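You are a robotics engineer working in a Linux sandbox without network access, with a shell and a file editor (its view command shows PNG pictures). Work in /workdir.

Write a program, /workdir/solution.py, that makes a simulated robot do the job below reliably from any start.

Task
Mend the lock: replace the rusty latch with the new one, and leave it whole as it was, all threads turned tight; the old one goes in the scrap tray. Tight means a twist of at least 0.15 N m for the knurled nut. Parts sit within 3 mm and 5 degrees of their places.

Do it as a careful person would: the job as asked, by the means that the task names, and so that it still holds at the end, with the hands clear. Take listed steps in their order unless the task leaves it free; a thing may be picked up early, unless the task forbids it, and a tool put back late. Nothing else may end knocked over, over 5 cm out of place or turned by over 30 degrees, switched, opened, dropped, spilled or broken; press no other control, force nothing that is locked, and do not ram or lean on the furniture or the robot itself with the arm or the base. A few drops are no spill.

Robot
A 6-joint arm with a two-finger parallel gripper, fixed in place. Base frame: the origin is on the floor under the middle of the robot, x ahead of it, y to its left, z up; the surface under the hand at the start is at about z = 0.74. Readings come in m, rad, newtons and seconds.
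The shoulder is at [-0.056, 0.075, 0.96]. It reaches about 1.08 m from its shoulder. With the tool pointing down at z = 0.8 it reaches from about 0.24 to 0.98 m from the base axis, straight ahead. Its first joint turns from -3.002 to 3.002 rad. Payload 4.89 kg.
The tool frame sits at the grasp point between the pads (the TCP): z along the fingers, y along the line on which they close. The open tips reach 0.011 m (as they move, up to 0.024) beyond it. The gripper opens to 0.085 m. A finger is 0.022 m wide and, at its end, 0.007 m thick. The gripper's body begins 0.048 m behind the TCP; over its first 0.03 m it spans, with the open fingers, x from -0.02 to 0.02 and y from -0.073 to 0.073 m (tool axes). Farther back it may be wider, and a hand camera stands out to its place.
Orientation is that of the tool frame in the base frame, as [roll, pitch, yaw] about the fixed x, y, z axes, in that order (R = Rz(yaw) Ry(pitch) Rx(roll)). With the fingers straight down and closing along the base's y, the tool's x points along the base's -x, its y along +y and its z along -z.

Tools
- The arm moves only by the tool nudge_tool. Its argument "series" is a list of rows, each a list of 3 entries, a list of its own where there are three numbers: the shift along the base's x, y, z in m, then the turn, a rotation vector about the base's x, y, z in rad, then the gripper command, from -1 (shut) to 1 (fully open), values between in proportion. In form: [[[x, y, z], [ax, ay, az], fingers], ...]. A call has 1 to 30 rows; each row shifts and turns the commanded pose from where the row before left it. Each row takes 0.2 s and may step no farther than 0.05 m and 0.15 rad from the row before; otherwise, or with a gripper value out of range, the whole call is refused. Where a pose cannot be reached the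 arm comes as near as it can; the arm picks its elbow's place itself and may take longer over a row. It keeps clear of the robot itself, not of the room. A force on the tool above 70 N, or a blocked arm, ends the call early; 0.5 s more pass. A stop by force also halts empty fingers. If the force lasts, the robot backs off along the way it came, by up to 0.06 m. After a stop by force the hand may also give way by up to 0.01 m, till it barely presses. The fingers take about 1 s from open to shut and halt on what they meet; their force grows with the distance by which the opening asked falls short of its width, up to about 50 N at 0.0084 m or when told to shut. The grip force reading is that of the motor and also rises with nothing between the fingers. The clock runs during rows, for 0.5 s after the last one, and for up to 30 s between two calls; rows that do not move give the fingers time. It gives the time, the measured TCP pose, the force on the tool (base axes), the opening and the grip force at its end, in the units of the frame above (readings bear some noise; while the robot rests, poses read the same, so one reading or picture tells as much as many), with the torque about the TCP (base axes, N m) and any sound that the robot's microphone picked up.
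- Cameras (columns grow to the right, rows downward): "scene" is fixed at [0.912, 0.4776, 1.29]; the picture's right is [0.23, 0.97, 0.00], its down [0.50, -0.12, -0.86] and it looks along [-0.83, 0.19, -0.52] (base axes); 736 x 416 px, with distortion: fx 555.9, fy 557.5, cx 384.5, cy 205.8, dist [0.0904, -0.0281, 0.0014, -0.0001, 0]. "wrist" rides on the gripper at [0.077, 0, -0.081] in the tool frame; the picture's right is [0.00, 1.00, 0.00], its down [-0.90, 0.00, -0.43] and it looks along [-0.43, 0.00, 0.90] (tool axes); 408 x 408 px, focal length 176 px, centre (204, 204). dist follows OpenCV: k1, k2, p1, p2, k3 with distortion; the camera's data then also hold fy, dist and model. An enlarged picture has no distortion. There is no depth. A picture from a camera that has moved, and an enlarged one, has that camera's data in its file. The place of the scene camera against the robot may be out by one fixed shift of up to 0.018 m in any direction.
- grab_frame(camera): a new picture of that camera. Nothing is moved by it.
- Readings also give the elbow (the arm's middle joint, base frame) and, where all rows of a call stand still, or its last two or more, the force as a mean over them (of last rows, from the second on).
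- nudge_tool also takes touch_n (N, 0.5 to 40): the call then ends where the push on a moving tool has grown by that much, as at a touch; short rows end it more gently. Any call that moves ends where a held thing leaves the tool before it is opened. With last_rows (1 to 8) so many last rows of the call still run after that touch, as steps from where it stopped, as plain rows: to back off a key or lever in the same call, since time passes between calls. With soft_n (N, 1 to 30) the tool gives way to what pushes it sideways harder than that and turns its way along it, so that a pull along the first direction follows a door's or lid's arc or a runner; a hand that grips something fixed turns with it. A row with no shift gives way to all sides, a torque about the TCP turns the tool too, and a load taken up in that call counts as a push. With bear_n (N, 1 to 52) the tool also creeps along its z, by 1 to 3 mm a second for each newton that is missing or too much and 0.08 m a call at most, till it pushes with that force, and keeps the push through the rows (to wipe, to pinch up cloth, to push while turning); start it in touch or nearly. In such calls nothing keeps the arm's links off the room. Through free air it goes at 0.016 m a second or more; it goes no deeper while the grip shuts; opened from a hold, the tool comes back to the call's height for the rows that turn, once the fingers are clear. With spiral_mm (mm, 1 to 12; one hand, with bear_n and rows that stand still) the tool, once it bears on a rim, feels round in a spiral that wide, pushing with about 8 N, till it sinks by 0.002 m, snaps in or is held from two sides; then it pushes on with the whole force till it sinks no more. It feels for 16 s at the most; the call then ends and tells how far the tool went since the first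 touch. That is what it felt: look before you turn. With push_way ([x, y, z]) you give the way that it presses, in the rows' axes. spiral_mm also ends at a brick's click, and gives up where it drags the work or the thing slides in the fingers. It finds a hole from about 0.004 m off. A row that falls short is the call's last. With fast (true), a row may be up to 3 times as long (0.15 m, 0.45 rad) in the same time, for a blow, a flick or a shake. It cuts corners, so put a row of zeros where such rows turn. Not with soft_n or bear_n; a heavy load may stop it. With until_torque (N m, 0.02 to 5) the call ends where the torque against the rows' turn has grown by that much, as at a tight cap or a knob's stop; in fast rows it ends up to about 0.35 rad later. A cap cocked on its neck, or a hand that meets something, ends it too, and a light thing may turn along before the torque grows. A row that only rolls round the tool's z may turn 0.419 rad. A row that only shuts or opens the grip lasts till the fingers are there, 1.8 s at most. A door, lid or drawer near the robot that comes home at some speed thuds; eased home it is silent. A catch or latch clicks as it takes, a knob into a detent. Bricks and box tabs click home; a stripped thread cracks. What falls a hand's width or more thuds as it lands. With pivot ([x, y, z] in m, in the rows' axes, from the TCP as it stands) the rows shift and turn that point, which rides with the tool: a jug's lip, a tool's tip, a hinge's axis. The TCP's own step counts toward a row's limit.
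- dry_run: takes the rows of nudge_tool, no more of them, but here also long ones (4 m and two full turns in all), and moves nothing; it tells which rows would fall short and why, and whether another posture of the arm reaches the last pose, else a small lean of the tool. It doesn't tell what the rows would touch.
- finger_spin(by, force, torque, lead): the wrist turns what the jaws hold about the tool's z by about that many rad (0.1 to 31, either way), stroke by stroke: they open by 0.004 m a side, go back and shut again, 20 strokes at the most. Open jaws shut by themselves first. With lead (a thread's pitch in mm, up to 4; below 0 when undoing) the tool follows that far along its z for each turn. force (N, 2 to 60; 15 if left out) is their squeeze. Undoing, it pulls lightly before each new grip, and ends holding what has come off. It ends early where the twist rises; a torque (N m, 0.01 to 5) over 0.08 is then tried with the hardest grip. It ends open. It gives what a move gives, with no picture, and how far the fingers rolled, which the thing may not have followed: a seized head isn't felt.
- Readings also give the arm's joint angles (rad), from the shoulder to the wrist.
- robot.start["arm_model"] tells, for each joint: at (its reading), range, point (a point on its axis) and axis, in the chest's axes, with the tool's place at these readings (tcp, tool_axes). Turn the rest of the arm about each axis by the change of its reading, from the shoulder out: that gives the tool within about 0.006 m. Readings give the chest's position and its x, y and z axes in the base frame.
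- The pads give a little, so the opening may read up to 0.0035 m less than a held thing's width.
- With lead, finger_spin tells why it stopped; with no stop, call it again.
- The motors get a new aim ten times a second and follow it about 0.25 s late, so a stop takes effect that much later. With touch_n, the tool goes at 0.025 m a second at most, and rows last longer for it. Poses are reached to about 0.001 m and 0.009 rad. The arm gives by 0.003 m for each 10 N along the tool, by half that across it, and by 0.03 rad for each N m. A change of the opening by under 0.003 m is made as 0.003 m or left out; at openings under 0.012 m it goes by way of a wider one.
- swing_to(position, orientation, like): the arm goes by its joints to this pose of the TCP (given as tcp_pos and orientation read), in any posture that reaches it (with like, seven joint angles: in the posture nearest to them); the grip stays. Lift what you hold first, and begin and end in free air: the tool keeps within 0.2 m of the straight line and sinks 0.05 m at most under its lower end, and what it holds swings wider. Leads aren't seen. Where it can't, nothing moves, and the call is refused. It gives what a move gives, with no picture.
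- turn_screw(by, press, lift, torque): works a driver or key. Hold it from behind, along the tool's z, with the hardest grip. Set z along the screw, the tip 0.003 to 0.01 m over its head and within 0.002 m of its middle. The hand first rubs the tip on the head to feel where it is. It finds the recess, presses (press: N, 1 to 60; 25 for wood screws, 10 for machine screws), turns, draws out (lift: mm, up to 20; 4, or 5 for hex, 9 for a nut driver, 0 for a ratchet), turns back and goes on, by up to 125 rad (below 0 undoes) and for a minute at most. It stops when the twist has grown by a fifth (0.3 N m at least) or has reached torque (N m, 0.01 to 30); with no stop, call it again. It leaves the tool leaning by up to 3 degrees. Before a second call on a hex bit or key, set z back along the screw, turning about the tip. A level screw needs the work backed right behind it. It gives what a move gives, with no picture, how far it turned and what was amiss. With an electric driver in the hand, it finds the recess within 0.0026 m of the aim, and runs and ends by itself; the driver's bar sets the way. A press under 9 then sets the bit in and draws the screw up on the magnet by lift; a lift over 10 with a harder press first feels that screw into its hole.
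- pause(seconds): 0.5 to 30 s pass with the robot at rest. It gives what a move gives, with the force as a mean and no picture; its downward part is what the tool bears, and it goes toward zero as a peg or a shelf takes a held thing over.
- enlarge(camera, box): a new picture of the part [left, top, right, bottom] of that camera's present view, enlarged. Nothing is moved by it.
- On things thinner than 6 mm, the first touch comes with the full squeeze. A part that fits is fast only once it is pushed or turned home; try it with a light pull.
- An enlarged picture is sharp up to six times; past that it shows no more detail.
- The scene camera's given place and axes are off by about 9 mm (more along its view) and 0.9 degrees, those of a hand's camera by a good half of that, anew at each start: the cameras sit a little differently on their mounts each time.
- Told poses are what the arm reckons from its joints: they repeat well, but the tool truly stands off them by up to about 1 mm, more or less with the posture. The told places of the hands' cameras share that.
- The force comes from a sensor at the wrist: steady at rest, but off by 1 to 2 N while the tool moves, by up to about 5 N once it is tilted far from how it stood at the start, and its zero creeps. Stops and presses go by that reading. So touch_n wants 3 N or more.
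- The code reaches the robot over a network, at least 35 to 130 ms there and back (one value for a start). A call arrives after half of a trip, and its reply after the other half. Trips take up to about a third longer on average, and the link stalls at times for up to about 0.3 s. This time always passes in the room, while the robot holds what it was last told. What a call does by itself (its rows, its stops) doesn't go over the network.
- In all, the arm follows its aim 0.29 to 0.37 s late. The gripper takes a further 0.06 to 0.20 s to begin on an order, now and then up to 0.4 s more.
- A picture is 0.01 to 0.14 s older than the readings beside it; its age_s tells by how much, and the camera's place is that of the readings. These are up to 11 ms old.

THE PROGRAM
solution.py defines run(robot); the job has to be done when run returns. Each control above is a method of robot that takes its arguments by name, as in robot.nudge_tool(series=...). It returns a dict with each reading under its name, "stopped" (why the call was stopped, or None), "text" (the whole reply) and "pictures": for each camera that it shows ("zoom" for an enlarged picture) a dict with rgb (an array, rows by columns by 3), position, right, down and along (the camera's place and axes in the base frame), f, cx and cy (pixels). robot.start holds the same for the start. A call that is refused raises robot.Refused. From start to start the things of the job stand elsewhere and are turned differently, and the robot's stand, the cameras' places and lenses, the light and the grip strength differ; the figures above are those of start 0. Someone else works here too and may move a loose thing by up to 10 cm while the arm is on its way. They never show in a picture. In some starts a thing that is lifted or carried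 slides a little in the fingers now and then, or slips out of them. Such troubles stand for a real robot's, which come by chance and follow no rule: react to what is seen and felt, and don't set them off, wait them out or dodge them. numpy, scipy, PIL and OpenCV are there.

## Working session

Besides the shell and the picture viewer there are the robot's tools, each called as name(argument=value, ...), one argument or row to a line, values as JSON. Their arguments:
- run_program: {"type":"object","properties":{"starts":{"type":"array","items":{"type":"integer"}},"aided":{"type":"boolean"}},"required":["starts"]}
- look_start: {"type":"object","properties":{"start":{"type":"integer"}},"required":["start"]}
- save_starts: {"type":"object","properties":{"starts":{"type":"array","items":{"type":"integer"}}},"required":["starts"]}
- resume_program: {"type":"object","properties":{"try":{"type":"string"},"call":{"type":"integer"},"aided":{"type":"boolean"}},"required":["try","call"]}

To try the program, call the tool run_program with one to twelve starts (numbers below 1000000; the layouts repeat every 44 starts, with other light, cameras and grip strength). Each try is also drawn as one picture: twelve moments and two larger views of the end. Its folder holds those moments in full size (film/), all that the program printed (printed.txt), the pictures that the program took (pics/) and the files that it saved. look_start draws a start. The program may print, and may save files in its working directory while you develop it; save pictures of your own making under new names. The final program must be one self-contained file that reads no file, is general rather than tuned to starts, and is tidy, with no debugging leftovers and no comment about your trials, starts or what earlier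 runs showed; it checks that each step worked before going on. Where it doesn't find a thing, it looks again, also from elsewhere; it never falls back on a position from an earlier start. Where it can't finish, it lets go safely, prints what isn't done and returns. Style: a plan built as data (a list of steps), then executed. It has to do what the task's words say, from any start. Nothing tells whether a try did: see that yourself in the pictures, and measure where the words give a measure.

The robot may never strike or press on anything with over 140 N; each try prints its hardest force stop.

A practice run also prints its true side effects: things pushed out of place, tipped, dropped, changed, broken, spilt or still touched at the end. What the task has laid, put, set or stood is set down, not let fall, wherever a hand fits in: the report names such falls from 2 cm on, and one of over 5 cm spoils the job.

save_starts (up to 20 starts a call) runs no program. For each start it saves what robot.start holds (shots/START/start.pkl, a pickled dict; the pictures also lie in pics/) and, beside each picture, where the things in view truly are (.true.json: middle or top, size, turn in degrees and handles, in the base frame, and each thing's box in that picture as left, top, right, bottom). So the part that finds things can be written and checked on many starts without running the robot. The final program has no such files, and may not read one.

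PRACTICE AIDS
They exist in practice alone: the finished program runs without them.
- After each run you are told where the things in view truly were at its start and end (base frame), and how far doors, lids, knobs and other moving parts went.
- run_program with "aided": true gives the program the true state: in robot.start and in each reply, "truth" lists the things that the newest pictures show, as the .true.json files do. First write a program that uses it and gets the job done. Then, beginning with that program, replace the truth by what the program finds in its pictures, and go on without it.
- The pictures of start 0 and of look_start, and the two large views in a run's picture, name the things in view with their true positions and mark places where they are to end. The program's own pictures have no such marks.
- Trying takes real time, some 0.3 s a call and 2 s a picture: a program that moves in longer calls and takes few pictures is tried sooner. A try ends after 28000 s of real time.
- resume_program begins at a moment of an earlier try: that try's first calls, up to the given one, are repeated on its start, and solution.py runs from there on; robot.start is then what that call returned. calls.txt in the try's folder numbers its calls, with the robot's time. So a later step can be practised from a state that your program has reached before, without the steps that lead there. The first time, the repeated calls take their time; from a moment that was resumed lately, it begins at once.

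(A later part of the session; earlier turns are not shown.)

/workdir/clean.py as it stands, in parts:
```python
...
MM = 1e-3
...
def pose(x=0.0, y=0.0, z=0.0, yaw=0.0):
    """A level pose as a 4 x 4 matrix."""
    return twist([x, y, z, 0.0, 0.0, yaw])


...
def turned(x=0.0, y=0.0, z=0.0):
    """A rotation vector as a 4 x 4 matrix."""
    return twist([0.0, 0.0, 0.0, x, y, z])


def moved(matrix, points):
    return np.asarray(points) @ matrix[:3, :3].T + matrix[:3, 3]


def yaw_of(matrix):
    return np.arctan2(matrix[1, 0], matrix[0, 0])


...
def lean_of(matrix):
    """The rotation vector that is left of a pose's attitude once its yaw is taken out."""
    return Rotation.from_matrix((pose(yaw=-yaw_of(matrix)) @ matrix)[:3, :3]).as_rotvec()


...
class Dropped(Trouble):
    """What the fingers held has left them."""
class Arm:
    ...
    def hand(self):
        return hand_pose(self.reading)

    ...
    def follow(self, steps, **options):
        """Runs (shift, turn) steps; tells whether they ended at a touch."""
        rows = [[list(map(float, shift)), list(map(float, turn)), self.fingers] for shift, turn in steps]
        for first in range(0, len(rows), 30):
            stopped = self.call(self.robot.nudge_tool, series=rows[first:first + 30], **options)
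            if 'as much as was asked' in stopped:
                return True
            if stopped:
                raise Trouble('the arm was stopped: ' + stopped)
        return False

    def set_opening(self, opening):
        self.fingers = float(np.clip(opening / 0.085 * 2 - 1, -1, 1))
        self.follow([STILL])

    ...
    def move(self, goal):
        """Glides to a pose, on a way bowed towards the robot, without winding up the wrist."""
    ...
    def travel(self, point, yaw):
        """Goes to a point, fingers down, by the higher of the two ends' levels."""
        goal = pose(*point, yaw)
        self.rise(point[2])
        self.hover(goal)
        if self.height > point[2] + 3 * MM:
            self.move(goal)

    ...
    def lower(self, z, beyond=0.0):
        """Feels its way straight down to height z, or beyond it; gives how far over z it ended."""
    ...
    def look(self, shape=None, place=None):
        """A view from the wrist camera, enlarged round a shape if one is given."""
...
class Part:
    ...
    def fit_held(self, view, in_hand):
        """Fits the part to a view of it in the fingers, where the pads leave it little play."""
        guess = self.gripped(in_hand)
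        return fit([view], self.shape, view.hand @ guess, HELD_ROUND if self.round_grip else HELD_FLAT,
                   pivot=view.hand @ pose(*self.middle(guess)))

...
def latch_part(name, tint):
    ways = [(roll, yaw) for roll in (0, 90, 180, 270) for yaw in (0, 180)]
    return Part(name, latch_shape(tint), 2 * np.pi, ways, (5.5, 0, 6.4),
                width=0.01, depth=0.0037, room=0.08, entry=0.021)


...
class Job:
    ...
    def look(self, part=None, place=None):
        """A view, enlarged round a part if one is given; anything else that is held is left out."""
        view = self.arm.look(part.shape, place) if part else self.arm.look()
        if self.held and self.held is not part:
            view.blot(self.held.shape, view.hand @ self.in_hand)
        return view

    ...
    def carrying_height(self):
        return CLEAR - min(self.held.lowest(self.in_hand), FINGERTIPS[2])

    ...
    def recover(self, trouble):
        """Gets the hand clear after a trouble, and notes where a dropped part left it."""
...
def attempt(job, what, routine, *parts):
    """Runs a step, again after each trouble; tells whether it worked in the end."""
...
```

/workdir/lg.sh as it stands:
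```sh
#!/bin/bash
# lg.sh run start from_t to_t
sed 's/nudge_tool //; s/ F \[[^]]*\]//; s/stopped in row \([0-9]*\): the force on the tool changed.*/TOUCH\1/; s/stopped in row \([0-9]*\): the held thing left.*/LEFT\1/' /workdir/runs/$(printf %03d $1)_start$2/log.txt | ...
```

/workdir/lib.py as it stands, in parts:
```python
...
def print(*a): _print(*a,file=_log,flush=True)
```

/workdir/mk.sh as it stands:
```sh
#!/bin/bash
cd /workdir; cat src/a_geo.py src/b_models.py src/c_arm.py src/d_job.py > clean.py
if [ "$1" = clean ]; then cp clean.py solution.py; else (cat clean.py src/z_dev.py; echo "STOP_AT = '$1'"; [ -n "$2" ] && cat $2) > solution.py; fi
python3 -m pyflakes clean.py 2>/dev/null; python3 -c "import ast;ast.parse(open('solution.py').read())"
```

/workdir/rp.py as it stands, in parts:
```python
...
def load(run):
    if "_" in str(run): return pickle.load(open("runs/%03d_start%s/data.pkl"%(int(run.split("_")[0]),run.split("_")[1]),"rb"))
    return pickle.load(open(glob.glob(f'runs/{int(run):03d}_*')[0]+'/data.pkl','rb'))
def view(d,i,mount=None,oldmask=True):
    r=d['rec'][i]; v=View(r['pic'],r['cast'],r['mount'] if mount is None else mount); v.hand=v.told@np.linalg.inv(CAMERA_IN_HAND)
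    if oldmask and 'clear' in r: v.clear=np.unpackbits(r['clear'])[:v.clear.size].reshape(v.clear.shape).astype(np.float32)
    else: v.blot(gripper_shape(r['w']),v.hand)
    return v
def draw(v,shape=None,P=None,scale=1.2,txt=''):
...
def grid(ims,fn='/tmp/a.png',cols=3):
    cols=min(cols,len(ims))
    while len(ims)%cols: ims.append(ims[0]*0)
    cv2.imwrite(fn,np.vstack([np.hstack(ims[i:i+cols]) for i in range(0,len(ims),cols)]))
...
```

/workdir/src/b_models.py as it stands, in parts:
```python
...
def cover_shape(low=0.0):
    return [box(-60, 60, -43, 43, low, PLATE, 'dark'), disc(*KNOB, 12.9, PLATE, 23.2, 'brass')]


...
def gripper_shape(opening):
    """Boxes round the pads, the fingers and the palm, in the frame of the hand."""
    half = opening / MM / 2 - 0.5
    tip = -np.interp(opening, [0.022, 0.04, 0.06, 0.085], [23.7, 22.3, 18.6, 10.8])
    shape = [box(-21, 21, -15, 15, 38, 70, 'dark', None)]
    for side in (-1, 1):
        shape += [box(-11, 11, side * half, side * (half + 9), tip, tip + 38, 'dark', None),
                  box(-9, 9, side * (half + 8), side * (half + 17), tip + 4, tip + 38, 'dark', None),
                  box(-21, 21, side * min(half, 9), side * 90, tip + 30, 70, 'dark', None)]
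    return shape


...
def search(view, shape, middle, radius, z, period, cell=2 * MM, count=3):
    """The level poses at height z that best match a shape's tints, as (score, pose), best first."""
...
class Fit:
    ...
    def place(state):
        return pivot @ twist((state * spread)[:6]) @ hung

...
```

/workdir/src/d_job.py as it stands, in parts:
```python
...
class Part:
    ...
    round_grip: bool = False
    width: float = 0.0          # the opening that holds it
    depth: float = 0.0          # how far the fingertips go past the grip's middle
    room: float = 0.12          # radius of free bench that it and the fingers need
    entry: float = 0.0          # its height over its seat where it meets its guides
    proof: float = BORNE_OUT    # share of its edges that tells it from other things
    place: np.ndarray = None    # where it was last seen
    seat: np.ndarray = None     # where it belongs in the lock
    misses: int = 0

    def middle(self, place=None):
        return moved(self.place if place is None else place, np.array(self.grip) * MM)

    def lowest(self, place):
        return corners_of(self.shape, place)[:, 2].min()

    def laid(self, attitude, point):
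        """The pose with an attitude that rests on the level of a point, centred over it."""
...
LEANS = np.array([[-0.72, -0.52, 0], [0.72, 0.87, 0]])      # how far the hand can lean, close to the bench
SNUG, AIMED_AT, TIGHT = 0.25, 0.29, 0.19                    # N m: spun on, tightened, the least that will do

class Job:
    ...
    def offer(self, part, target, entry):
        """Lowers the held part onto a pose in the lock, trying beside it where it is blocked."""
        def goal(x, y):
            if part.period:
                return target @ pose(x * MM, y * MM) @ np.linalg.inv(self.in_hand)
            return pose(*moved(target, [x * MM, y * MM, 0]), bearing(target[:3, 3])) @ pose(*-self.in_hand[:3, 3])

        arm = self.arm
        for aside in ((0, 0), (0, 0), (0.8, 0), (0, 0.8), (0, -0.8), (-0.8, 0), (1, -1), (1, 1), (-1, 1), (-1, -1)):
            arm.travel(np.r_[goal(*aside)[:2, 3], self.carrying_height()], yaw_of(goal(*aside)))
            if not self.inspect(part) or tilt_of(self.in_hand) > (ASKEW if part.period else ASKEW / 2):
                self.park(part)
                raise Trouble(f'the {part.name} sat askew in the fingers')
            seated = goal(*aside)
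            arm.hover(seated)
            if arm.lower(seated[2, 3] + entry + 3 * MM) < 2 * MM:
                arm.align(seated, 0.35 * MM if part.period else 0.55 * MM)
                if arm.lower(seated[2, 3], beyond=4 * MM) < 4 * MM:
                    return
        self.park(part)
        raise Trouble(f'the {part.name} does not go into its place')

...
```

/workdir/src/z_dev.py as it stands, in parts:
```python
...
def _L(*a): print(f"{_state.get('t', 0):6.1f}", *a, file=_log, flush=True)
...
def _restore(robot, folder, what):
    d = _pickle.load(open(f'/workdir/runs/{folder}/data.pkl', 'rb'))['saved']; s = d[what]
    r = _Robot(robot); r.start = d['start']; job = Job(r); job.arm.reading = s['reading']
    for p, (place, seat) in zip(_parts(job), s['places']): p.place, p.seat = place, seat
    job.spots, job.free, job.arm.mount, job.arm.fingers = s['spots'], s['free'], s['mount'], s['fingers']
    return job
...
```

```bash
cd /workdir && grep "calibrate lock" runs/029_start59/log.txt | tail -1; awk '/STEP put the rusty/{p=1} /STEP screw the first/{p=0} p' runs/029_start59/log.txt | sed 's/nudge_tool //; s/stopped in row \([0-9]*\): the force on the tool changed.*/TOUCH\1/; s/^ *//; s/  */ /g' | cut -c1-140; python3 rp.py 29_59:f28,f31,f32 29_73:f18,f32l
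```

```text
  37.7   fit#7 calibrate lock [8, 9] 0.89 (355.1 650.2 781.9 | -0.1 0.2 -0.3) mount [  0.1   1.4 -10.3  -4.6  -9.7   8.8] 
575.8 STEP put the rusty latch in the scrap tray call 126 cpu 10
580.3 fit#21 locate rusty latch [38, 39] 0.97 (375.7 669.4 760.6 | 0.8 0.3 -0.3) 
583.6 fit#22 locate rusty latch [40, 41] 0.90 (375.7 669.4 760.8 | 1.2 0.3 -0.2) 
590.5 137 [380.8 668.8 814. ] w 0.0144 F [-0.3, -0.1, 1.0] 
590.5 align 1 [-0.0, -0.2, 3.2] [-0.0, -0.2, 3.2]
593.8 139 [380.7 668.5 786.9] w 0.0144 F [-0.5, 0.2, 1.3] 
597.5 141 [381.1 668.6 811.6] w 0.0101 F [-0.2, -0.4, -0.8] 
608.1 fit#23 locate scrap tray [43, 44] 0.97 (207.0 609.9 739.4 | 0.4 0.3 107.6) 
610.6 fit#24 inspect rusty latch [45] 1.00 (207.9 612.8 810.6 | -0.4 -1.5 107.2) hand (-4.9 -0.1 -26.8 | 0.0 -1.5 -0.0) 
617.0 152 [205.3 619.2 771.8] w 0.0101 F [0.2, -0.4, 1.3] TOUCH23
626.9 fit#25 locate scrap tray [46, 47] 0.98 (207.0 610.1 739.5 | 0.4 0.1 107.6) 
630.1 fit#26 locate rusty latch [48, 49] 0.99 (207.1 613.8 743.4 | -0.1 -0.4 107.4) 
630.1 STEP fit the new latch call 164 cpu 12
635.6 fit#27 locate new latch [50, 51] 0.96 (8.4 575.3 739.3 | -0.6 0.4 -19.6) 
643.4 171 [ 14. 574. 791.6] w 0.0252 F [-0.4, -0.3, 0.8] 
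644.6 align 2 [-0.7, -0.8, -1.1] [-0.4, 0.4, -0.9]
647.7 175 [ 13.6 573.3 766.3] w 0.0252 F [-0.5, -0.3, 1.4] 
651.6 177 [ 13.6 573.2 790.2] w 0.0101 F [0.0, -0.7, -0.9] 
658.2 fit#28 inspect new latch [54] 1.00 (375.7 669.1 810.8 | -0.2 3.2 -0.8) hand (6.5 0.1 -27.3 | 0.1 3.0 180.0) 
662.9 182 [381.4 668.8 812.4] w 0.0101 F [-0.7, -0.3, 0.1] 
665.3 align 3 [-0.7, 0.2, -4.4] [0.1, -0.1, 4.4]
666.9 188 [380.5 669. 804.5] w 0.0101 F [-0.7, -0.4, 0.5] TOUCH4
668.0 189 [380.9 669.2 803.7] w 0.0101 F [-0.6, -0.3, -0.3] TOUCH3
671.5 fit#29 inspect new latch [58] 0.99 (375.0 669.5 815.6 | -0.2 4.3 -0.6) hand (6.5 0.0 -27.0 | 0.1 4.3 -180.0) 
676.3 194 [380.8 668.8 812.7] w 0.0101 F [-0.8, -0.1, 0.3] 
677.6 align 2 [-0.0, -0.0, -4.1] [-0.0, -0.1, -4.1]
679.2 198 [380.6 669. 804.2] w 0.0101 F [-0.4, -0.3, -0.1] TOUCH5
680.3 199 [380.7 669.1 803.4] w 0.0101 F [-0.2, -0.3, 0.3] TOUCH3
684.2 fit#30 inspect new latch [61] 1.00 (375.0 669.6 816.2 | -0.2 5.6 -0.6) hand (6.5 0.0 -26.6 | 0.1 5.7 180.0) 
689.4 204 [381.5 669.4 811.9] w 0.0101 F [-0.5, 0.0, 0.0] 
691.9 align 3 [-1.1, -0.3, -1.8] [0.3, 0.3, -1.8]
693.4 210 [380.2 668.8 804.8] w 0.0101 F [-0.4, 0.1, -0.1] TOUCH4
694.5 211 [380.1 668.9 804.7] w 0.0101 F [-0.3, -0.2, 0.3] TOUCH2
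698.1 fit#31 inspect new latch [65] 1.00 (373.7 669.7 816.3 | 0.1 6.6 -0.2) hand (6.6 0.0 -26.5 | 0.1 6.4 -180.0) 
703.3 216 [379.6 670.7 811.6] w 0.0101 F [-0.4, 0.0, -0.1] 
704.6 align 2 [-0.3, -0.8, -0.1] [0.1, 0.0, 0.0]
706.1 220 [379.9 670.1 805.3] w 0.0101 F [-0.6, 0.3, 1.3] TOUCH4
707.2 221 [379.9 670.2 805.3] w 0.0101 F [-0.2, 0.5, 1.8] TOUCH3
711.1 fit#32 inspect new latch [68] 1.00 (373.4 669.1 817.6 | 0.2 6.9 -0.7) hand (6.6 0.1 -26.3 | 0.1 6.8 -180.0) 
716.3 226 [379.8 668.6 811.7] w 0.0101 F [-0.8, 0.0, 0.2] 
721.3 align 5 [-0.4, -0.4, -2.6] [0.6, -0.2, -2.5]
724.4 236 [378.7 668.7 790.7] w 0.0101 F [-0.6, 0.1, 0.6] TOUCH12
725.7 237 [378.8 668.8 790.6] w 0.0101 F [-0.2, 0.1, 1.1] TOUCH4
743.8 fit#33 locate new latch [74, 75] 0.94 (376.4 668.7 760.1 | 0.1 0.0 -0.6) 
743.8 STEP put the cover back call 246 cpu 14
748.9 fit#34 locate cover [76, 77] 0.96 (447.3 478.4 740.0 | 0.6 0.0 -0.3) 
756.2 253 [441.1 472.6 794.5] w 0.0407 F [-0.7, -0.7, 2.0] 
756.2 align 1 [-0.2, -0.2, -2.4] [-0.2, -0.2, -2.4]
759.2 255 [440.8 472.7 769.7] w 0.0407 F [-0.7, -0.5, 1.7] 
762.3 257 [441.4 472.4 781.7] w 0.0259 F [-0.7, -0.5, -1.9] 
767.9 fit#35 inspect cover [79] 0.95 (355.4 650.4 811.6 | -0.2 -0.4 -0.4) hand (6.3 5.9 -29.2 | 0.1 -0.2 -0.2) 
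771.9 262 [348.8 645.1 822.3] w 0.0259 F [-0.6, -0.7, -1.1] 
775.6 align 4 [-0.6, -0.7, 0.5] [-0.3, 0.2, 0.6]
778.5 270 [348.8 644.3 811.7] w 0.0259 F [-0.3, -0.6, -0.8] TOUCH11
787.2 fit#36 locate cover [84, 85] 0.96 (355.3 650.3 782.3 | 0.6 0.3 -0.3) 
```

View /tmp/a.png

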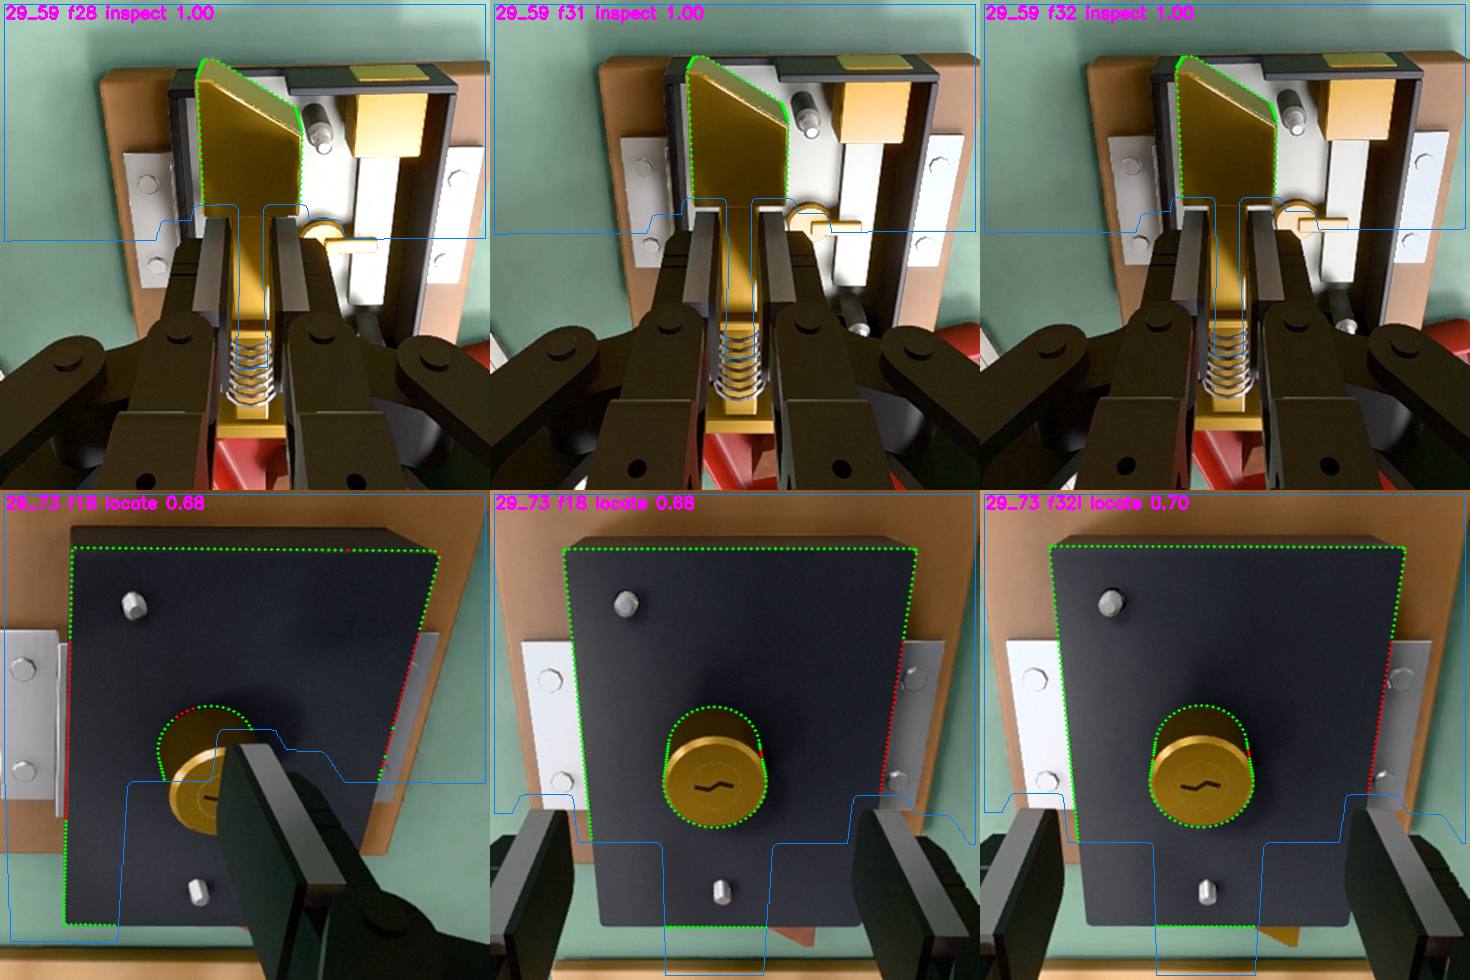

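```bash
cd /workdir && cp clean.py /tmp/clean_old.py && sed -i "s/shape = \[box(-21, 21, -15, 15, 38, 70, 'dark', None)\]/shape = [box(-21, 21, -15, 15, 45, 70, 'dark', None)]/" src/b_models.py && ./mk.sh && cat > ev7.py <<'EOF'
from rp import *
ims=[]
for run in '21_3 21_30 21_8 26_10 26_3 27_45 27_50 27_51 27_55 27_56 29_59 29_63 29_57 29_60'.split():
    d=load(run); s=''
    for f in [f for f in d['fits'] if f['who']=='inspect' and 'new' in f['name']][:3]:
        part=latch_part('','brass'); o=[]
        for old in (True,False):
            v=view(d,f['ids'][0],oldmask=old); r=part.fit_held(v,np.linalg.inv(v.hand)@f['guess']); h=np.linalg.inv(v.hand)@r.place
            t=moved(h,[-.048,0,0])*1e3; o.append(f"{t[0]:.1f},{t[2]:.1f},{np.degrees(lean_of(h)[1]):.1f}")
        tr=[t for t in (d['rec'][f['ids'][0]]['truth'] or []) if 'new' in t['name']]
        if not s and run in('21_8','26_10','27_51','29_59','27_45','29_57'): ims.append(draw(v,part.shape,r.place,txt=run))
        s+=f" [{o[0]} > {o[1]} {r.share:.2f}"+(f" T{(v.hand[:3,:3].T@(moved(r.place,[-.00035,0,.0086])-tr[0]['centre']))[[0,2]].round(4)*1e3} {tr[0]['tilt']}" if tr else '')+']'
    print(run,s)
grid(ims)
EOF
python3 ev7.py
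```

```text
21_3  [53.6,-26.2,-0.7 > 53.7,-24.5,0.5 1.00]
21_30  [53.8,-25.1,0.7 > 53.9,-24.4,1.2 0.99 T[ 0.4 -0.4] 1]
21_8  [52.9,-25.6,1.3 > 52.9,-26.9,0.4 1.00 T[ 0.9 -0.5] 0] [53.4,-25.4,2.7 > 53.4,-26.8,1.8 1.00 T[ 1.2 -1.2] 1]
26_10  [53.1,-25.8,0.3 > 53.1,-25.8,0.3 1.00 T[-0.1 -0.2] 0] [53.7,-23.5,3.3 > 53.7,-23.5,3.3 1.00 T[ 0.9 -0.5] 0]
26_3  [53.7,-27.3,-0.7 > 53.8,-25.2,0.6 1.00 T[-0.7 -0.6] 0]
27_45  [53.0,-25.3,0.2 > 53.0,-25.1,0.4 1.00] [53.0,-25.3,0.3 > 53.0,-25.2,0.3 1.00] [53.0,-25.3,0.1 > 53.0,-25.5,-0.0 1.00]
27_50  [52.8,-26.6,0.1 > 52.9,-25.9,0.5 1.00]
27_51  [52.9,-27.4,0.9 > 52.8,-29.4,-0.5 1.00] [53.1,-24.1,4.1 > 53.2,-28.1,1.5 0.91] [53.3,-23.7,4.7 > 53.4,-26.6,2.9 0.92]
27_55  [53.9,-25.8,0.3 > 53.9,-25.1,0.8 1.00]
27_56  [54.1,-28.5,0.3 > 54.1,-28.5,0.3 1.00]
29_59  [54.4,-24.8,3.0 > 54.4,-24.8,3.0 1.00] [54.3,-23.4,4.3 > 54.3,-23.4,4.3 0.99] [54.3,-21.8,5.7 > 54.3,-21.8,5.7 1.00]
29_63  [53.6,-24.9,0.8 > 53.6,-25.1,0.8 1.00]
29_57  [-52.2,-35.3,-3.0 > -52.2,-35.2,-3.0 0.99]
29_60  [-52.8,-26.6,-1.9 > -52.7,-27.6,-0.8 1.00]
```

View /tmp/a.png

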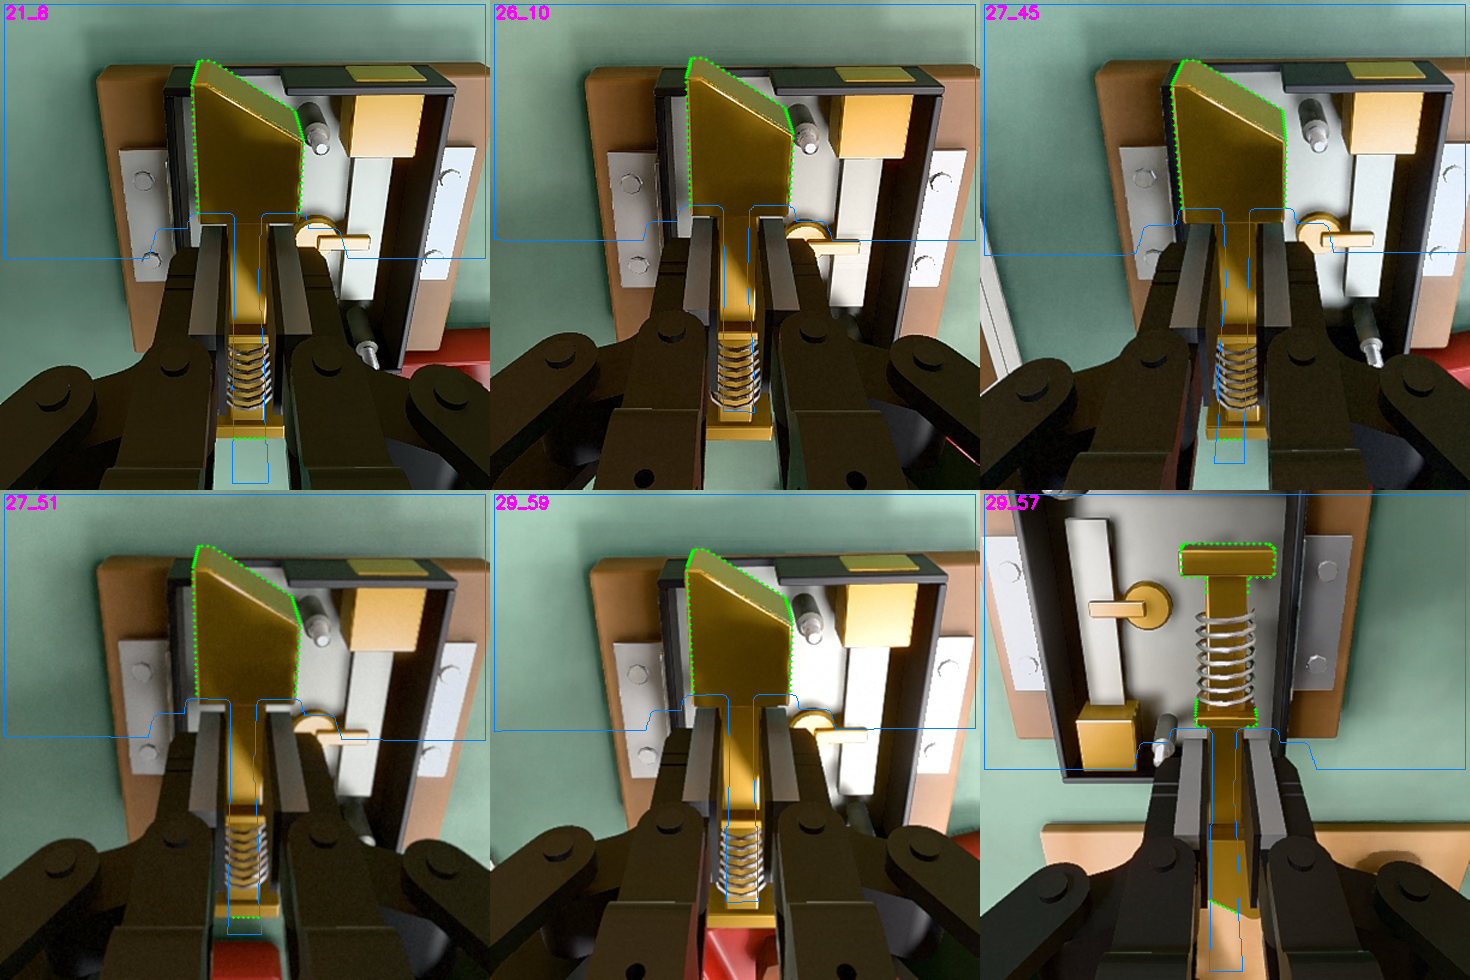

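```bash
cd /workdir && sed -i "s/box(-21, 21, -15, 15, 45, 70, 'dark', None)/box(-21, 21, -15, 15, 52, 70, 'dark', None)/" src/b_models.py && ./mk.sh && python3 ev7.py | cut -c1-150 && python3 - <<'EOF'
from rp import *
ims=[]
for run in ('29_59','26_10','29_57'):
    d=load(run)
    for name in ('cover',):
        f=[f for f in d['fits'] if f['who']=='inspect' and f['name']==name][-1]; ims.append(draw(view(d,f['ids'][0],oldmask=False),cover_shape(),f['out'][0],txt=run))
for run in ('29_59','26_10','29_57'):
    d=load(run); i=[i for i,r in enumerate(d['rec']) if r['pic'] is not None and r['pic']['f']<260 and r['pic']['rgb'].shape[1]<500][2]
    ims.append(draw(view(d,i,oldmask=False),txt=run))
grid(ims)
EOF
```

```text
21_3  [53.6,-26.2,-0.7 > 53.7,-24.5,0.5 1.00]
21_30  [53.8,-25.1,0.7 > 53.9,-24.4,1.2 0.99 T[ 0.4 -0.4] 1]
21_8  [52.9,-25.6,1.3 > 52.9,-26.9,0.4 1.00 T[ 0.9 -0.5] 0] [53.4,-25.4,2.7 > 53.4,-26.8,1.8 1.00 T[ 1.2 -1.2] 1]
26_10  [53.1,-25.8,0.3 > 53.1,-25.5,0.6 1.00 T[-0.1 -0. ] 0] [53.7,-23.5,3.3 > 53.7,-25.7,1.7 1.00 T[ 1.  -1.3] 0]
26_3  [53.7,-27.3,-0.7 > 53.8,-25.2,0.6 1.00 T[-0.7 -0.6] 0]
27_45  [53.0,-25.3,0.2 > 53.0,-25.1,0.4 1.00] [53.0,-25.3,0.3 > 53.0,-25.2,0.3 1.00] [53.0,-25.3,0.1 > 53.0,-25.5,-0.0 1.00]
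27_50  [52.8,-26.6,0.1 > 52.9,-25.9,0.5 1.00]
27_51  [52.9,-27.4,0.9 > 52.8,-29.4,-0.5 1.00] [53.1,-24.1,4.1 > 53.2,-28.1,1.5 0.91] [53.3,-23.7,4.7 > 53.4,-26.6,2.9 0.92]
27_55  [53.9,-25.8,0.3 > 53.9,-25.1,0.8 1.00]
27_56  [54.1,-28.5,0.3 > 54.1,-28.1,0.6 1.00]
29_59  [54.4,-24.8,3.0 > 54.4,-26.1,2.1 1.00] [54.3,-23.4,4.3 > 54.3,-24.6,3.5 0.99] [54.3,-21.8,5.7 > 54.3,-23.7,4.4 1.00]
29_63  [53.6,-24.9,0.8 > 53.6,-25.1,0.8 1.00]
29_57  [-52.2,-35.3,-3.0 > -52.2,-35.2,-3.0 0.99]
29_60  [-52.8,-26.6,-1.9 > -52.7,-27.6,-0.8 1.00]
```

View /tmp/a.png

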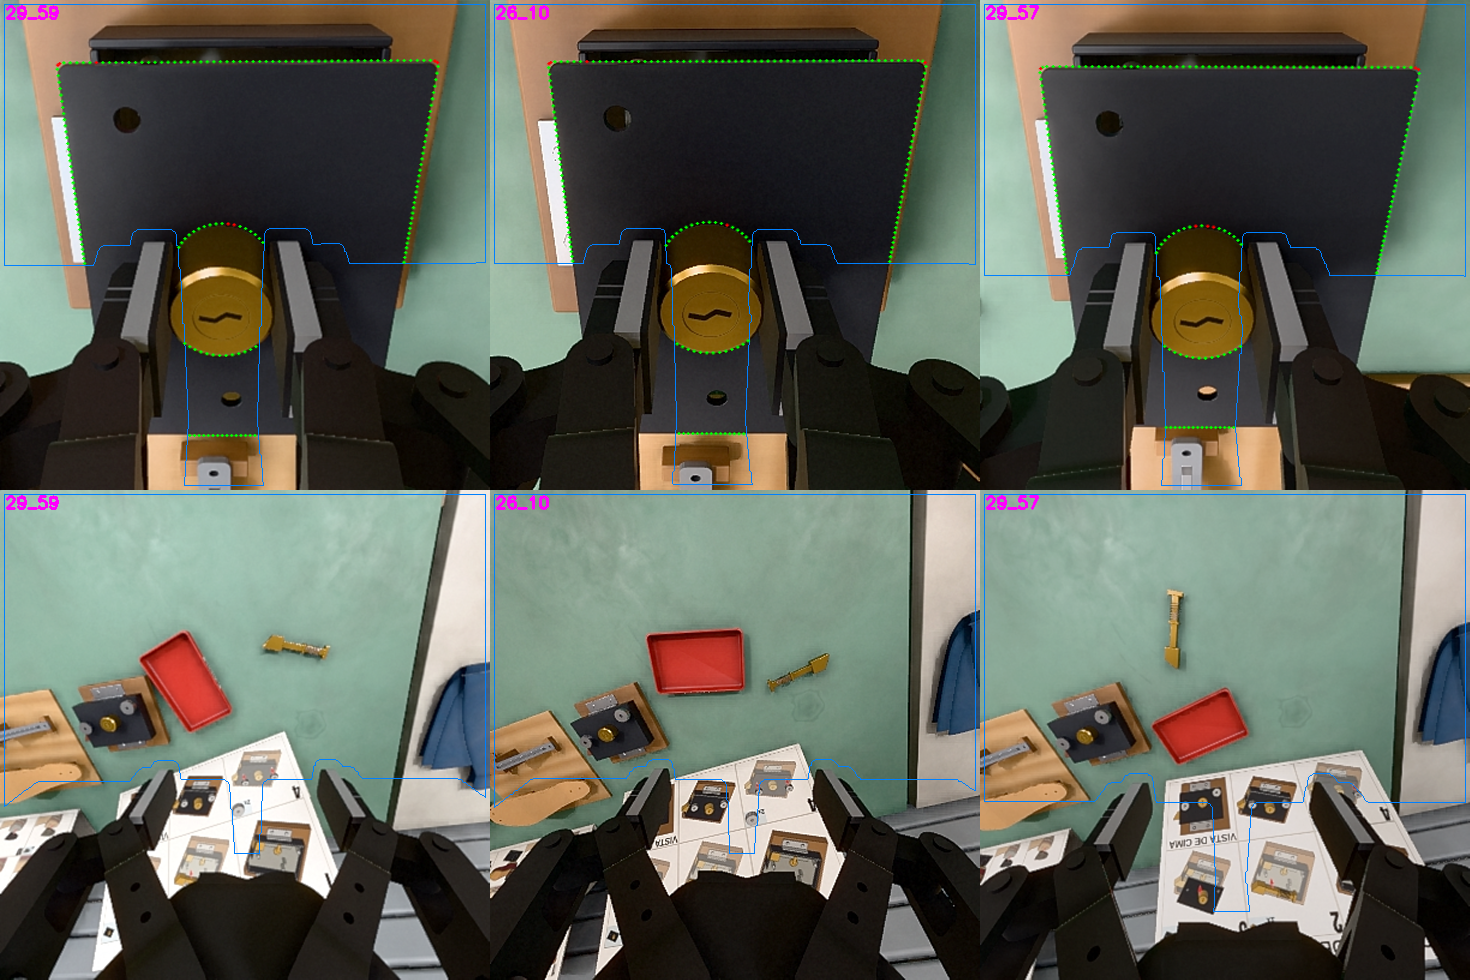

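```bash
cd /workdir && python3 - <<'EOF'
p='/workdir/src/d_job.py'; s=open(p).read()
s=s.replace('''    misses: int = 0
''','''    misses: int = 0             # grips that failed
    blocks: int = 0             # times that it did not go into its seat
''')
s=s.replace('''        for aside in ((0, 0), (0, 0), (0.8, 0), (0, 0.8), (0, -0.8), (-0.8, 0), (1, -1), (1, 1), (-1, 1), (-1, -1)):
''','''        for _ in ASIDES:
            aside = ASIDES[part.blocks % len(ASIDES)]
''')
s=s.replace('''                if arm.lower(seated[2, 3], beyond=4 * MM) < 4 * MM:
                    return
''','''                if arm.lower(seated[2, 3], beyond=4 * MM) < 4 * MM:
                    return
            part.blocks += 1
''')
s=s.replace('''SNUG, AIMED_AT,''','''ASIDES = [(0, 0), (0, -0.6), (0, 0.6), (0.8, 0), (-0.8, 0), (0, 0), (0.8, -0.8), (0.8, 0.8), (-0.8, 0.8), (-0.8, -0.8)]
SNUG, AIMED_AT,''')
open(p,'w').write(s)
EOF
./mk.sh; cat > drops.py <<'EOF'
import re,glob,sys
import numpy as np
for fn in sorted(sum((glob.glob(f'runs/{r}_*/log.txt') for r in sys.argv[1:]),[])):
    L=open(fn).read().split('\n'); step=''; lock=None; t0=0
    for i,l in enumerate(L):
        if 'STEP' in l: step=l.split('STEP ')[1].split(' call')[0]
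        if 'calibrate lock' in l: lock=np.array(list(map(float,re.search(r'\(([-\d. ]+)\|',l)[1].split())))
        if 'held thing left' in l:
            p=np.array(list(map(float,re.search(r'\[ *([-\d. ]+)\]',l)[1].split())))
            nxt=next((m for m in L[i:] if ' locate ' in m and float(re.search(r'\] ([\d.]+)',m)[1])>.65),'')
            m=re.search(r'\(([-\d. ]+)\| ([-\d. ]+)\)',nxt)
            print(fn[6:-8].replace('start',''),step[:22].ljust(22),(p-lock).round().astype(int),'->',m and (np.array(list(map(float,m[1].split())))-lock).round().astype(int),m and m[2])
EOF
python3 drops.py 020 021 026 027 029
```

```text
20_30 unscrew the second nut [ -28 -204   56] -> [  -7 -303  -43] -0.1 1.8 0.0
20_34 lift the cover off     [-188 -193   30] -> [-178 -193  -42] -0.1 0.1 -44.7
20_38 unscrew the second nut [  28 -116   56] -> [  33 -250  -42] 0.2 0.8 0.1
21_3 lift the cover off     [ -82 -150   56] -> [-33 -94 -30] 16.5 -0.4 -1.0
21_3 fit the new latch      [-350  -96    1] -> [-356  -94  -44] -0.6 0.4 -12.7
21_3 get the hand clear     [-179 -216   55] -> None None
21_30 fit the new latch      [-312   10    4] -> [-306   12  -44] 0.2 0.5 -140.7
21_37 put the cover back     [ -86 -152   57] -> [-112 -206  -42] -0.1 0.0 -0.4
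21_8 lift the cover off     [ 109 -182   28] -> [ 115 -176  -42] 0.3 0.3 0.2
26_3 screw the first nut ti [-145 -192   26] -> [-115 -212  -30] 179.1 0.2 -0.1
27_46 unscrew the first nut  [  84 -120   55] -> [  68 -124  -29] 178.6 0.6 -0.0
27_46 lift the cover off     [ -50 -231   60] -> [ -45 -168  -42] 0.2 0.2 -1.4
27_48 put the rusty latch in [26 18 29] -> [ 20  19 -22] 0.4 -0.7 -0.4
27_50 unscrew the first nut  [  96 -128   55] -> [  50 -118  -43] 0.3 0.5 0.0
27_51 lift the cover off     [ -19 -218   59] -> [ -16 -202  -42] 0.1 0.2 -2.7
27_51 put the rusty latch in [26 18 25] -> [ 21  19 -22] 0.6 -0.8 0.2
27_51 fit the new latch      [ 174 -243   -5] -> [ 173 -245  -43] 1.5 -0.3 -62.9
27_51 screw the second nut t [-146 -212   45] -> [-164 -204  -42] -2.1 -0.5 0.0
29_62 lift the cover off     [ -13 -218   60] -> [ -17 -170  -42] 0.3 0.0 0.0
29_62 lift the cover off     [ -10 -225    7] -> [  -4 -219  -42] 0.4 -0.1 -0.0
29_62 screw the second nut t [ -39 -110   56] -> [ -90 -170  -41] -1.3 -0.1 0.0
29_64 fit the new latch      [-170 -122    5] -> [-175 -123  -44] -1.1 -0.7 6.2
```

```bash
cd /workdir && grep STEP runs/029_start57/log.txt | cut -c1-90; cat > drill_lib.py <<'EOF'

def _drop(job, part, point, yaw=None, tilt=(0, 0)):
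    arm = job.arm
    if not attempt(job, 'drill: take ' + part.name, job.pick, part): return False
    try:
        H = pose(*point[:2], job.carrying_height(), yaw_of(arm.hand) if yaw is None else yaw - yaw_of(job.in_hand))
        H[:2, 3] -= (H @ job.in_hand)[:2, 3] - point[:2]
        arm.travel(H[:3, 3], yaw_of(H))
        if any(tilt): arm.move(pose(z=.03) @ H @ turned(*tilt))
        arm.set_opening(part.width + 0.012)
    except Dropped: pass
    _L('DROP', part.name, np.round((point[:2] - job.lock.place[:2, 3]) * 1e3)); job.recover(Dropped('drill'))
    arm.look(); _L('  truth', [(t['name'], t['centre'], t['yaw'], t['tilt']) for t in _state['truth'] or [] if part.name.split()[0] in t['name']])
    return True
EOF
cat > d1.py <<'EOF'
def scenario(robot):
    job = _restore(robot, '029_start57', 'lift the cover off'); L = job.lock.place[:3, 3]
    for off in ((-33, -94), (-8, -12), (-25, -55), (-75, -30)):
        if not _drop(job, job.cover, L + np.r_[off, 0] * MM): break
        if not attempt(job, 'lay aside', job.lay_aside, job.cover): break
EOF
cat drill_lib.py d1.py > /tmp/x.py; ./mk.sh '' /tmp/x.py; sed -n '95,103p' runs/029_start57/calls.txt | cut -c1-100
```

```text
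   0.0 STEP find the lock call 0 cpu 1
   8.8 STEP calibrate the wrist camera call 7 cpu 3
  37.9 STEP find the new latch and the scrap tray call 24 cpu 5
  62.2 STEP unscrew the first nut and lay it aside call 41 cpu 7
 299.4 STEP unscrew the second nut and lay it aside call 70 cpu 8
 520.1 STEP lift the cover off call 100 cpu 9
 561.3 STEP put the rusty latch in the scrap tray call 128 cpu 10
 617.7 STEP fit the new latch call 171 cpu 12
 667.5 STEP put the cover back call 205 cpu 14
 714.2 STEP screw the first nut tight call 241 cpu 14
 924.0 STEP screw the second nut tight call 282 cpu 16
1140.1 STEP get the hand clear call 326 cpu 17
95 510.9 s nudge_tool
96 517.6 s nudge_tool
97 518.6 s nudge_tool
98 518.7 s enlarge
99 520.1 s nudge_tool
100 520.2 s enlarge
101 524.2 s nudge_tool
102 524.3 s enlarge
103 525.7 s nudge_tool
```

resume_program(
  try="029_start57",
  call=100,
  aided=true,
)

```text
start 57: the program ran to its end; ended at 1375 s after 666 calls; force stops 0; side effects: none; picture: runs/030_start57/film.png
truly, at the start (base frame, m): new latch middle [0.255, 0.584, 0.748], turned 65.0 degrees; lock cover middle [0.455, 0.7, 0.794], turned 0.0 degrees; knurled nut middle [0.408, 0.672, 0.791], turned 0.0 degrees; knurled nut middle [0.499, 0.697, 0.791], turned 0.0 degrees; rusty latch middle [0.476, 0.719, 0.769], turned 0.0 degrees; scrap tray top [0.268, 0.754, 0.744], turned -171.0 degrees
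truly, at the end (base frame, m): new latch middle [0.255, 0.584, 0.748], turned 65.0 degrees; lock cover middle [0.438, 0.621, 0.778], turned 92.0 degrees; knurled nut middle [0.53, 0.572, 0.746], turned 136.0 degrees; knurled nut middle [0.303, 0.483, 0.746], turned -56.0 degrees; rusty latch middle [0.476, 0.719, 0.769], turned 0.0 degrees; scrap tray top [0.268, 0.754, 0.744], turned -171.0 degrees
Trouble while trying to lay aside: the cover is nowhere to be seen
Trouble while trying to lay aside: the cover is nowhere to be seen
Trouble while trying to lay aside: the cover is nowhere to be seen
Trouble while trying to lay aside: the cover is nowhere to be seen
Trouble while trying to lay aside: the cover is nowhere to be seen
Trouble while trying to lay aside: the cover is nowhere to be seen
Trouble while trying to lay aside: the cover is nowhere to be seen
Trouble while trying to lay aside: the cover is nowhere to be seen
```

```bash
cd /workdir && W=140 ./lg.sh 30 57 0 680 | grep -v align | head -60; ls runs/030_start57/film
```

```text
0.0 STEP drill: take cover call 0 cpu 1
525.4 fit#0 locate cover [0, 1] 0.95 (455.7 699.7 781.7 | 0.3 0.1 0.2) T[0.455, 0.7, 0.794] 0.0 0
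530.6 7 [449.7 693.8 837.2] w 0.0412 
533.9 9 [449.8 694.1 811.2] w 0.0412 
537.0 11 [449.4 693.7 823.2] w 0.026 
541.6 DROP cover [-33. -94.]
541.6 TROUBLE drill
544.2 15 pause [416.6 600.1 840.3] w 0.0381 
546.7 truth [('lock cover', [0.423, 0.598, 0.763], 2.0, 15)]
546.7 STEP lay aside call 18 cpu 1
551.0 fit#1 locate cover [4, 5] 0.57 (422.8 602.5 748.1 | 6.6 -1.1 1.9) T[0.423, 0.598, 0.763] 2.0 15
558.2 search 6 0.48@0.505,0.690 0.46@0.455,0.690 0.41@0.287,0.614
558.2 search 6 0.52@0.501,0.664 0.45@0.283,0.612 0.38@0.451,0.678
558.2 search 6 0.51@0.477,0.650 0.43@0.301,0.608 0.36@0.435,0.654
558.2 fit#2 spot cover [7] 0.27 (498.9 657.6 766.8 | 4.9 -3.4 -95.0) T[0.423, 0.598, 0.763] 2.0 15
558.2 fit#3 spot cover [8] 0.35 (470.9 642.6 794.7 | -2.5 -1.0 -178.0) T[0.423, 0.598, 0.763] 2.0 15
558.2 fit#4 spot cover [9] 0.24 (506.5 698.9 734.4 | 8.3 4.4 74.2) T[0.423, 0.598, 0.763] 2.0 15
558.2 fit#5 spot cover [10] 0.18 (457.2 690.3 740.2 | 2.3 -0.3 127.7) T[0.423, 0.598, 0.763] 2.0 15
558.2 fit#6 spot cover [11] 0.14 (277.7 617.5 765.1 | -2.1 -2.3 110.3) T[0.423, 0.598, 0.763] 2.0 15
558.2 fit#7 spot cover [12] 0.10 (301.5 611.9 783.3 | 1.8 0.9 59.9) T[0.423, 0.598, 0.763] 2.0 15
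564.6 search 13 0.54@0.513,0.686 0.44@0.275,0.606 0.39@0.279,0.626
564.6 search 13 0.57@0.499,0.682 0.45@0.287,0.618 0.35@0.281,0.596
564.6 search 13 0.53@0.489,0.672 0.42@0.289,0.598 0.36@0.489,0.650
564.6 fit#8 spot cover [14] 0.22 (501.7 688.0 755.9 | -0.9 -2.2 49.2) T[0.423, 0.598, 0.763] 2.0 15
564.6 fit#9 spot cover [15] 0.34 (520.1 691.1 730.3 | -2.9 -4.0 -5.2) T[0.423, 0.598, 0.763] 2.0 15
564.6 fit#10 spot cover [16] 0.21 (495.6 681.2 770.8 | 0.5 -2.4 53.2) T[0.423, 0.598, 0.763] 2.0 15
564.6 fit#11 spot cover [17] 0.13 (277.7 622.4 750.8 | -1.9 0.7 30.8) T[0.423, 0.598, 0.763] 2.0 15
564.6 fit#12 spot cover [18] 0.12 (268.3 607.9 733.7 | -0.1 -2.1 -143.0) T[0.423, 0.598, 0.763] 2.0 15
564.6 fit#13 spot cover [19] 0.10 (287.0 601.4 780.8 | 0.4 -0.7 -165.5) T[0.423, 0.598, 0.763] 2.0 15
573.2 search 20 0.51@0.429,0.599 0.43@0.270,0.626 0.41@0.499,0.674
573.2 fit#14 spot cover [21] 0.98 (425.4 601.7 750.8 | 15.1 -0.9 2.0) T[0.423, 0.598, 0.763] 2.0 15
575.4 fit#15 confirm cover [21, 22] 0.97 (424.6 601.8 752.1 | 15.4 -0.6 2.1) T[0.423, 0.598, 0.763] 2.0 15
582.9 fit#16 locate cover [23, 24] 0.97 (423.5 601.0 751.7 | 15.1 -0.7 1.9) T[0.423, 0.598, 0.763] 2.0 15
590.1 56 [417.7 591.9 806. ] w 0.0409 
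593.4 58 [417.5 591.9 779.3] w 0.0409 
596.5 60 [417.4 591.6 791.1] w 0.026 
602.2 fit#17 inspect cover [26] 0.99 (437.8 464.9 822.1 | 15.2 -0.7 47.4) hand (9.6 -5.4 -28.1 | 15.0 -0.5 -88.1) T[0.44, 0.463, 0.834] 47.0
611.1 65 [441.8 454.8 769.4] w 0.026 TOUCH28
624.7 fit#18 locate cover [27, 28] 0.99 (444.9 460.1 740.0 | 0.0 0.1 48.1) T[0.444, 0.46, 0.752] 48.0 0
624.7 STEP drill: take cover call 73 cpu 7
627.9 fit#19 locate cover [29, 30] 0.99 (444.6 460.2 739.9 | 0.1 0.1 48.1) T[0.444, 0.46, 0.752] 48.0 0
635.3 80 [445. 451.5 795.5] w 0.0412 
639.9 84 [444.7 452.6 769.9] w 0.0412 
643.9 86 [444.5 452.7 781.4] w 0.026 
651.4 DROP cover [ -8. -12.]
651.4 TROUBLE drill
654.0 90 pause [447.7 679.2 840.7] w 0.0381 
656.5 truth [('lock cover', [0.449, 0.68, 0.802], 47.0, 14)]
656.5 STEP lay aside call 93 cpu 7
660.8 fit#20 locate cover [34, 35] 0.21 (450.8 674.9 745.8 | -4.4 2.7 -133.4) T[0.449, 0.68, 0.802] 47.0 14
666.2 search 36 0.37@0.448,0.681 0.33@0.468,0.683 0.31@0.516,0.685
666.2 search 36 0.42@0.460,0.685 0.30@0.500,0.683 0.25@0.476,0.735
666.2 search 36 0.47@0.448,0.681 0.26@0.446,0.659 0.24@0.452,0.713
666.2 fit#21 spot cover [37] 0.93 (448.2 682.9 790.6 | 12.0 -7.5 47.4) T[0.449, 0.68, 0.802] 47.0 14
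668.5 fit#22 confirm cover [37, 38] 0.92 (448.1 683.0 790.7 | 12.0 -7.6 47.4) T[0.449, 0.68, 0.802] 47.0 14
674.9 fit#23 locate cover [39, 40] 0.92 (448.0 683.0 790.7 | 12.0 -7.6 47.4) T[0.449, 0.68, 0.802] 47.0 14
680.0 113 [449.1 671.8 843.4] w 0.0409 
00_0s.png
01_22s.png
02_38s.png
03_66s.png
04_223s.png
05_381s.png
06_518s.png
07_644s.png
08_796s.png
09_983s.png
10_1150s.png
11_1375s.png
```

```bash
cd /workdir && W=140 ./lg.sh 30 57 680 860 | grep -v align | sed 's/ T\[.*//' | grep -v "spot cover.* 0\.[0-4][0-9] (" | head -60; python3 rp.py 30_57:6,6.dark,6.brass,f16l,36,f23l
```

```text
680.0 113 [449.1 671.8 843.4] w 0.0409 
683.1 115 [449.4 671.8 818.5] w 0.0409 
686.2 117 [449.3 672.2 830.1] w 0.026 
690.9 fit#24 inspect cover [42] 0.99 (438.2 464.6 827.6 | 12.2 -7.7 78.0) hand (11.4 -1.3 -28.3 | 12.1 -7.7 -57.9)
700.0 122 [445.7 455.8 769.6] w 0.026 TOUCH29
712.0 fit#25 locate cover [43, 44] 0.98 (444.7 459.6 739.7 | 0.0 0.1 78.7)
712.0 STEP drill: take cover call 130 cpu 9
715.2 fit#26 locate cover [45, 46] 0.98 (444.7 459.6 739.6 | -0.1 0.1 78.7)
722.6 137 [449.6 452.2 795.1] w 0.0412 
727.2 141 [448.5 452.8 769.8] w 0.0412 
730.3 143 [448.3 452.7 781.6] w 0.026 
736.8 DROP cover [-25. -55.]
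736.8 TROUBLE drill
739.4 147 pause [435.3 637.8 841.7] w 0.0381 
741.9 truth [('lock cover', [0.438, 0.621, 0.778], 92.0, 27)]
741.9 STEP lay aside call 150 cpu 9
746.2 fit#27 locate cover [50, 51] 0.11 (439.4 634.2 740.1 | 4.5 -4.6 78.8)
752.0 search 52 0.51@0.439,0.610 0.50@0.499,0.684 0.41@0.519,0.678
752.0 search 52 0.52@0.493,0.668 0.51@0.449,0.620 0.44@0.293,0.606
752.0 search 52 0.50@0.481,0.656 0.48@0.435,0.604 0.45@0.309,0.602
758.3 search 59 0.53@0.451,0.620 0.52@0.499,0.674 0.44@0.283,0.622
758.3 search 59 0.55@0.491,0.668 0.50@0.445,0.622 0.46@0.289,0.624
758.3 search 59 0.55@0.485,0.662 0.47@0.437,0.606 0.46@0.303,0.618
766.7 search 66 0.57@0.513,0.671 0.57@0.454,0.623 0.47@0.472,0.618
772.1 search 70 0.55@0.437,0.629 0.51@0.497,0.680 0.40@0.278,0.618
776.3 search 74 0.54@0.499,0.670 0.50@0.439,0.608 0.47@0.291,0.923
781.6 search 78 0.40@0.275,0.600 0.35@0.270,0.619 0.31@0.464,0.633
787.6 search 82 0.52@0.458,0.686 0.47@0.197,0.950 0.47@0.456,0.608
795.6 search 86 0.43@0.488,0.678 0.42@0.434,0.627 0.32@0.439,0.606
805.7 search 90 0.36@0.258,0.627 0.28@0.215,0.547 0.26@0.244,0.576
815.8 search 94 0.17@0.918,0.239 0.16@0.384,0.118 0.15@0.401,0.097
815.8 TROUBLE the cover is nowhere to be seen
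826.9 fit#61 locate cover [95, 96] 0.10 (438.8 634.5 739.7 | 5.0 -4.9 80.0)
832.2 search 97 0.50@0.439,0.610 0.49@0.513,0.676 0.38@0.287,0.622
832.2 search 97 0.52@0.493,0.668 0.51@0.437,0.620 0.45@0.293,0.606
832.2 search 97 0.50@0.481,0.656 0.47@0.431,0.610 0.45@0.305,0.604
838.6 search 104 0.54@0.499,0.676 0.45@0.275,0.626 0.44@0.449,0.608
838.6 search 104 0.51@0.491,0.670 0.47@0.289,0.624 0.42@0.439,0.608
838.6 search 104 0.47@0.485,0.662 0.45@0.303,0.618 0.45@0.319,0.874
847.0 search 111 0.58@0.513,0.671 0.55@0.459,0.620 0.44@0.270,0.626
852.4 search 115 0.51@0.437,0.629 0.50@0.497,0.682 0.40@0.276,0.599
852.4 fit#77 spot cover [116] 0.51 (435.2 629.6 747.6 | 6.6 -1.6 95.3)
856.6 search 119 0.54@0.501,0.673 0.49@0.442,0.608 0.46@0.291,0.923
```

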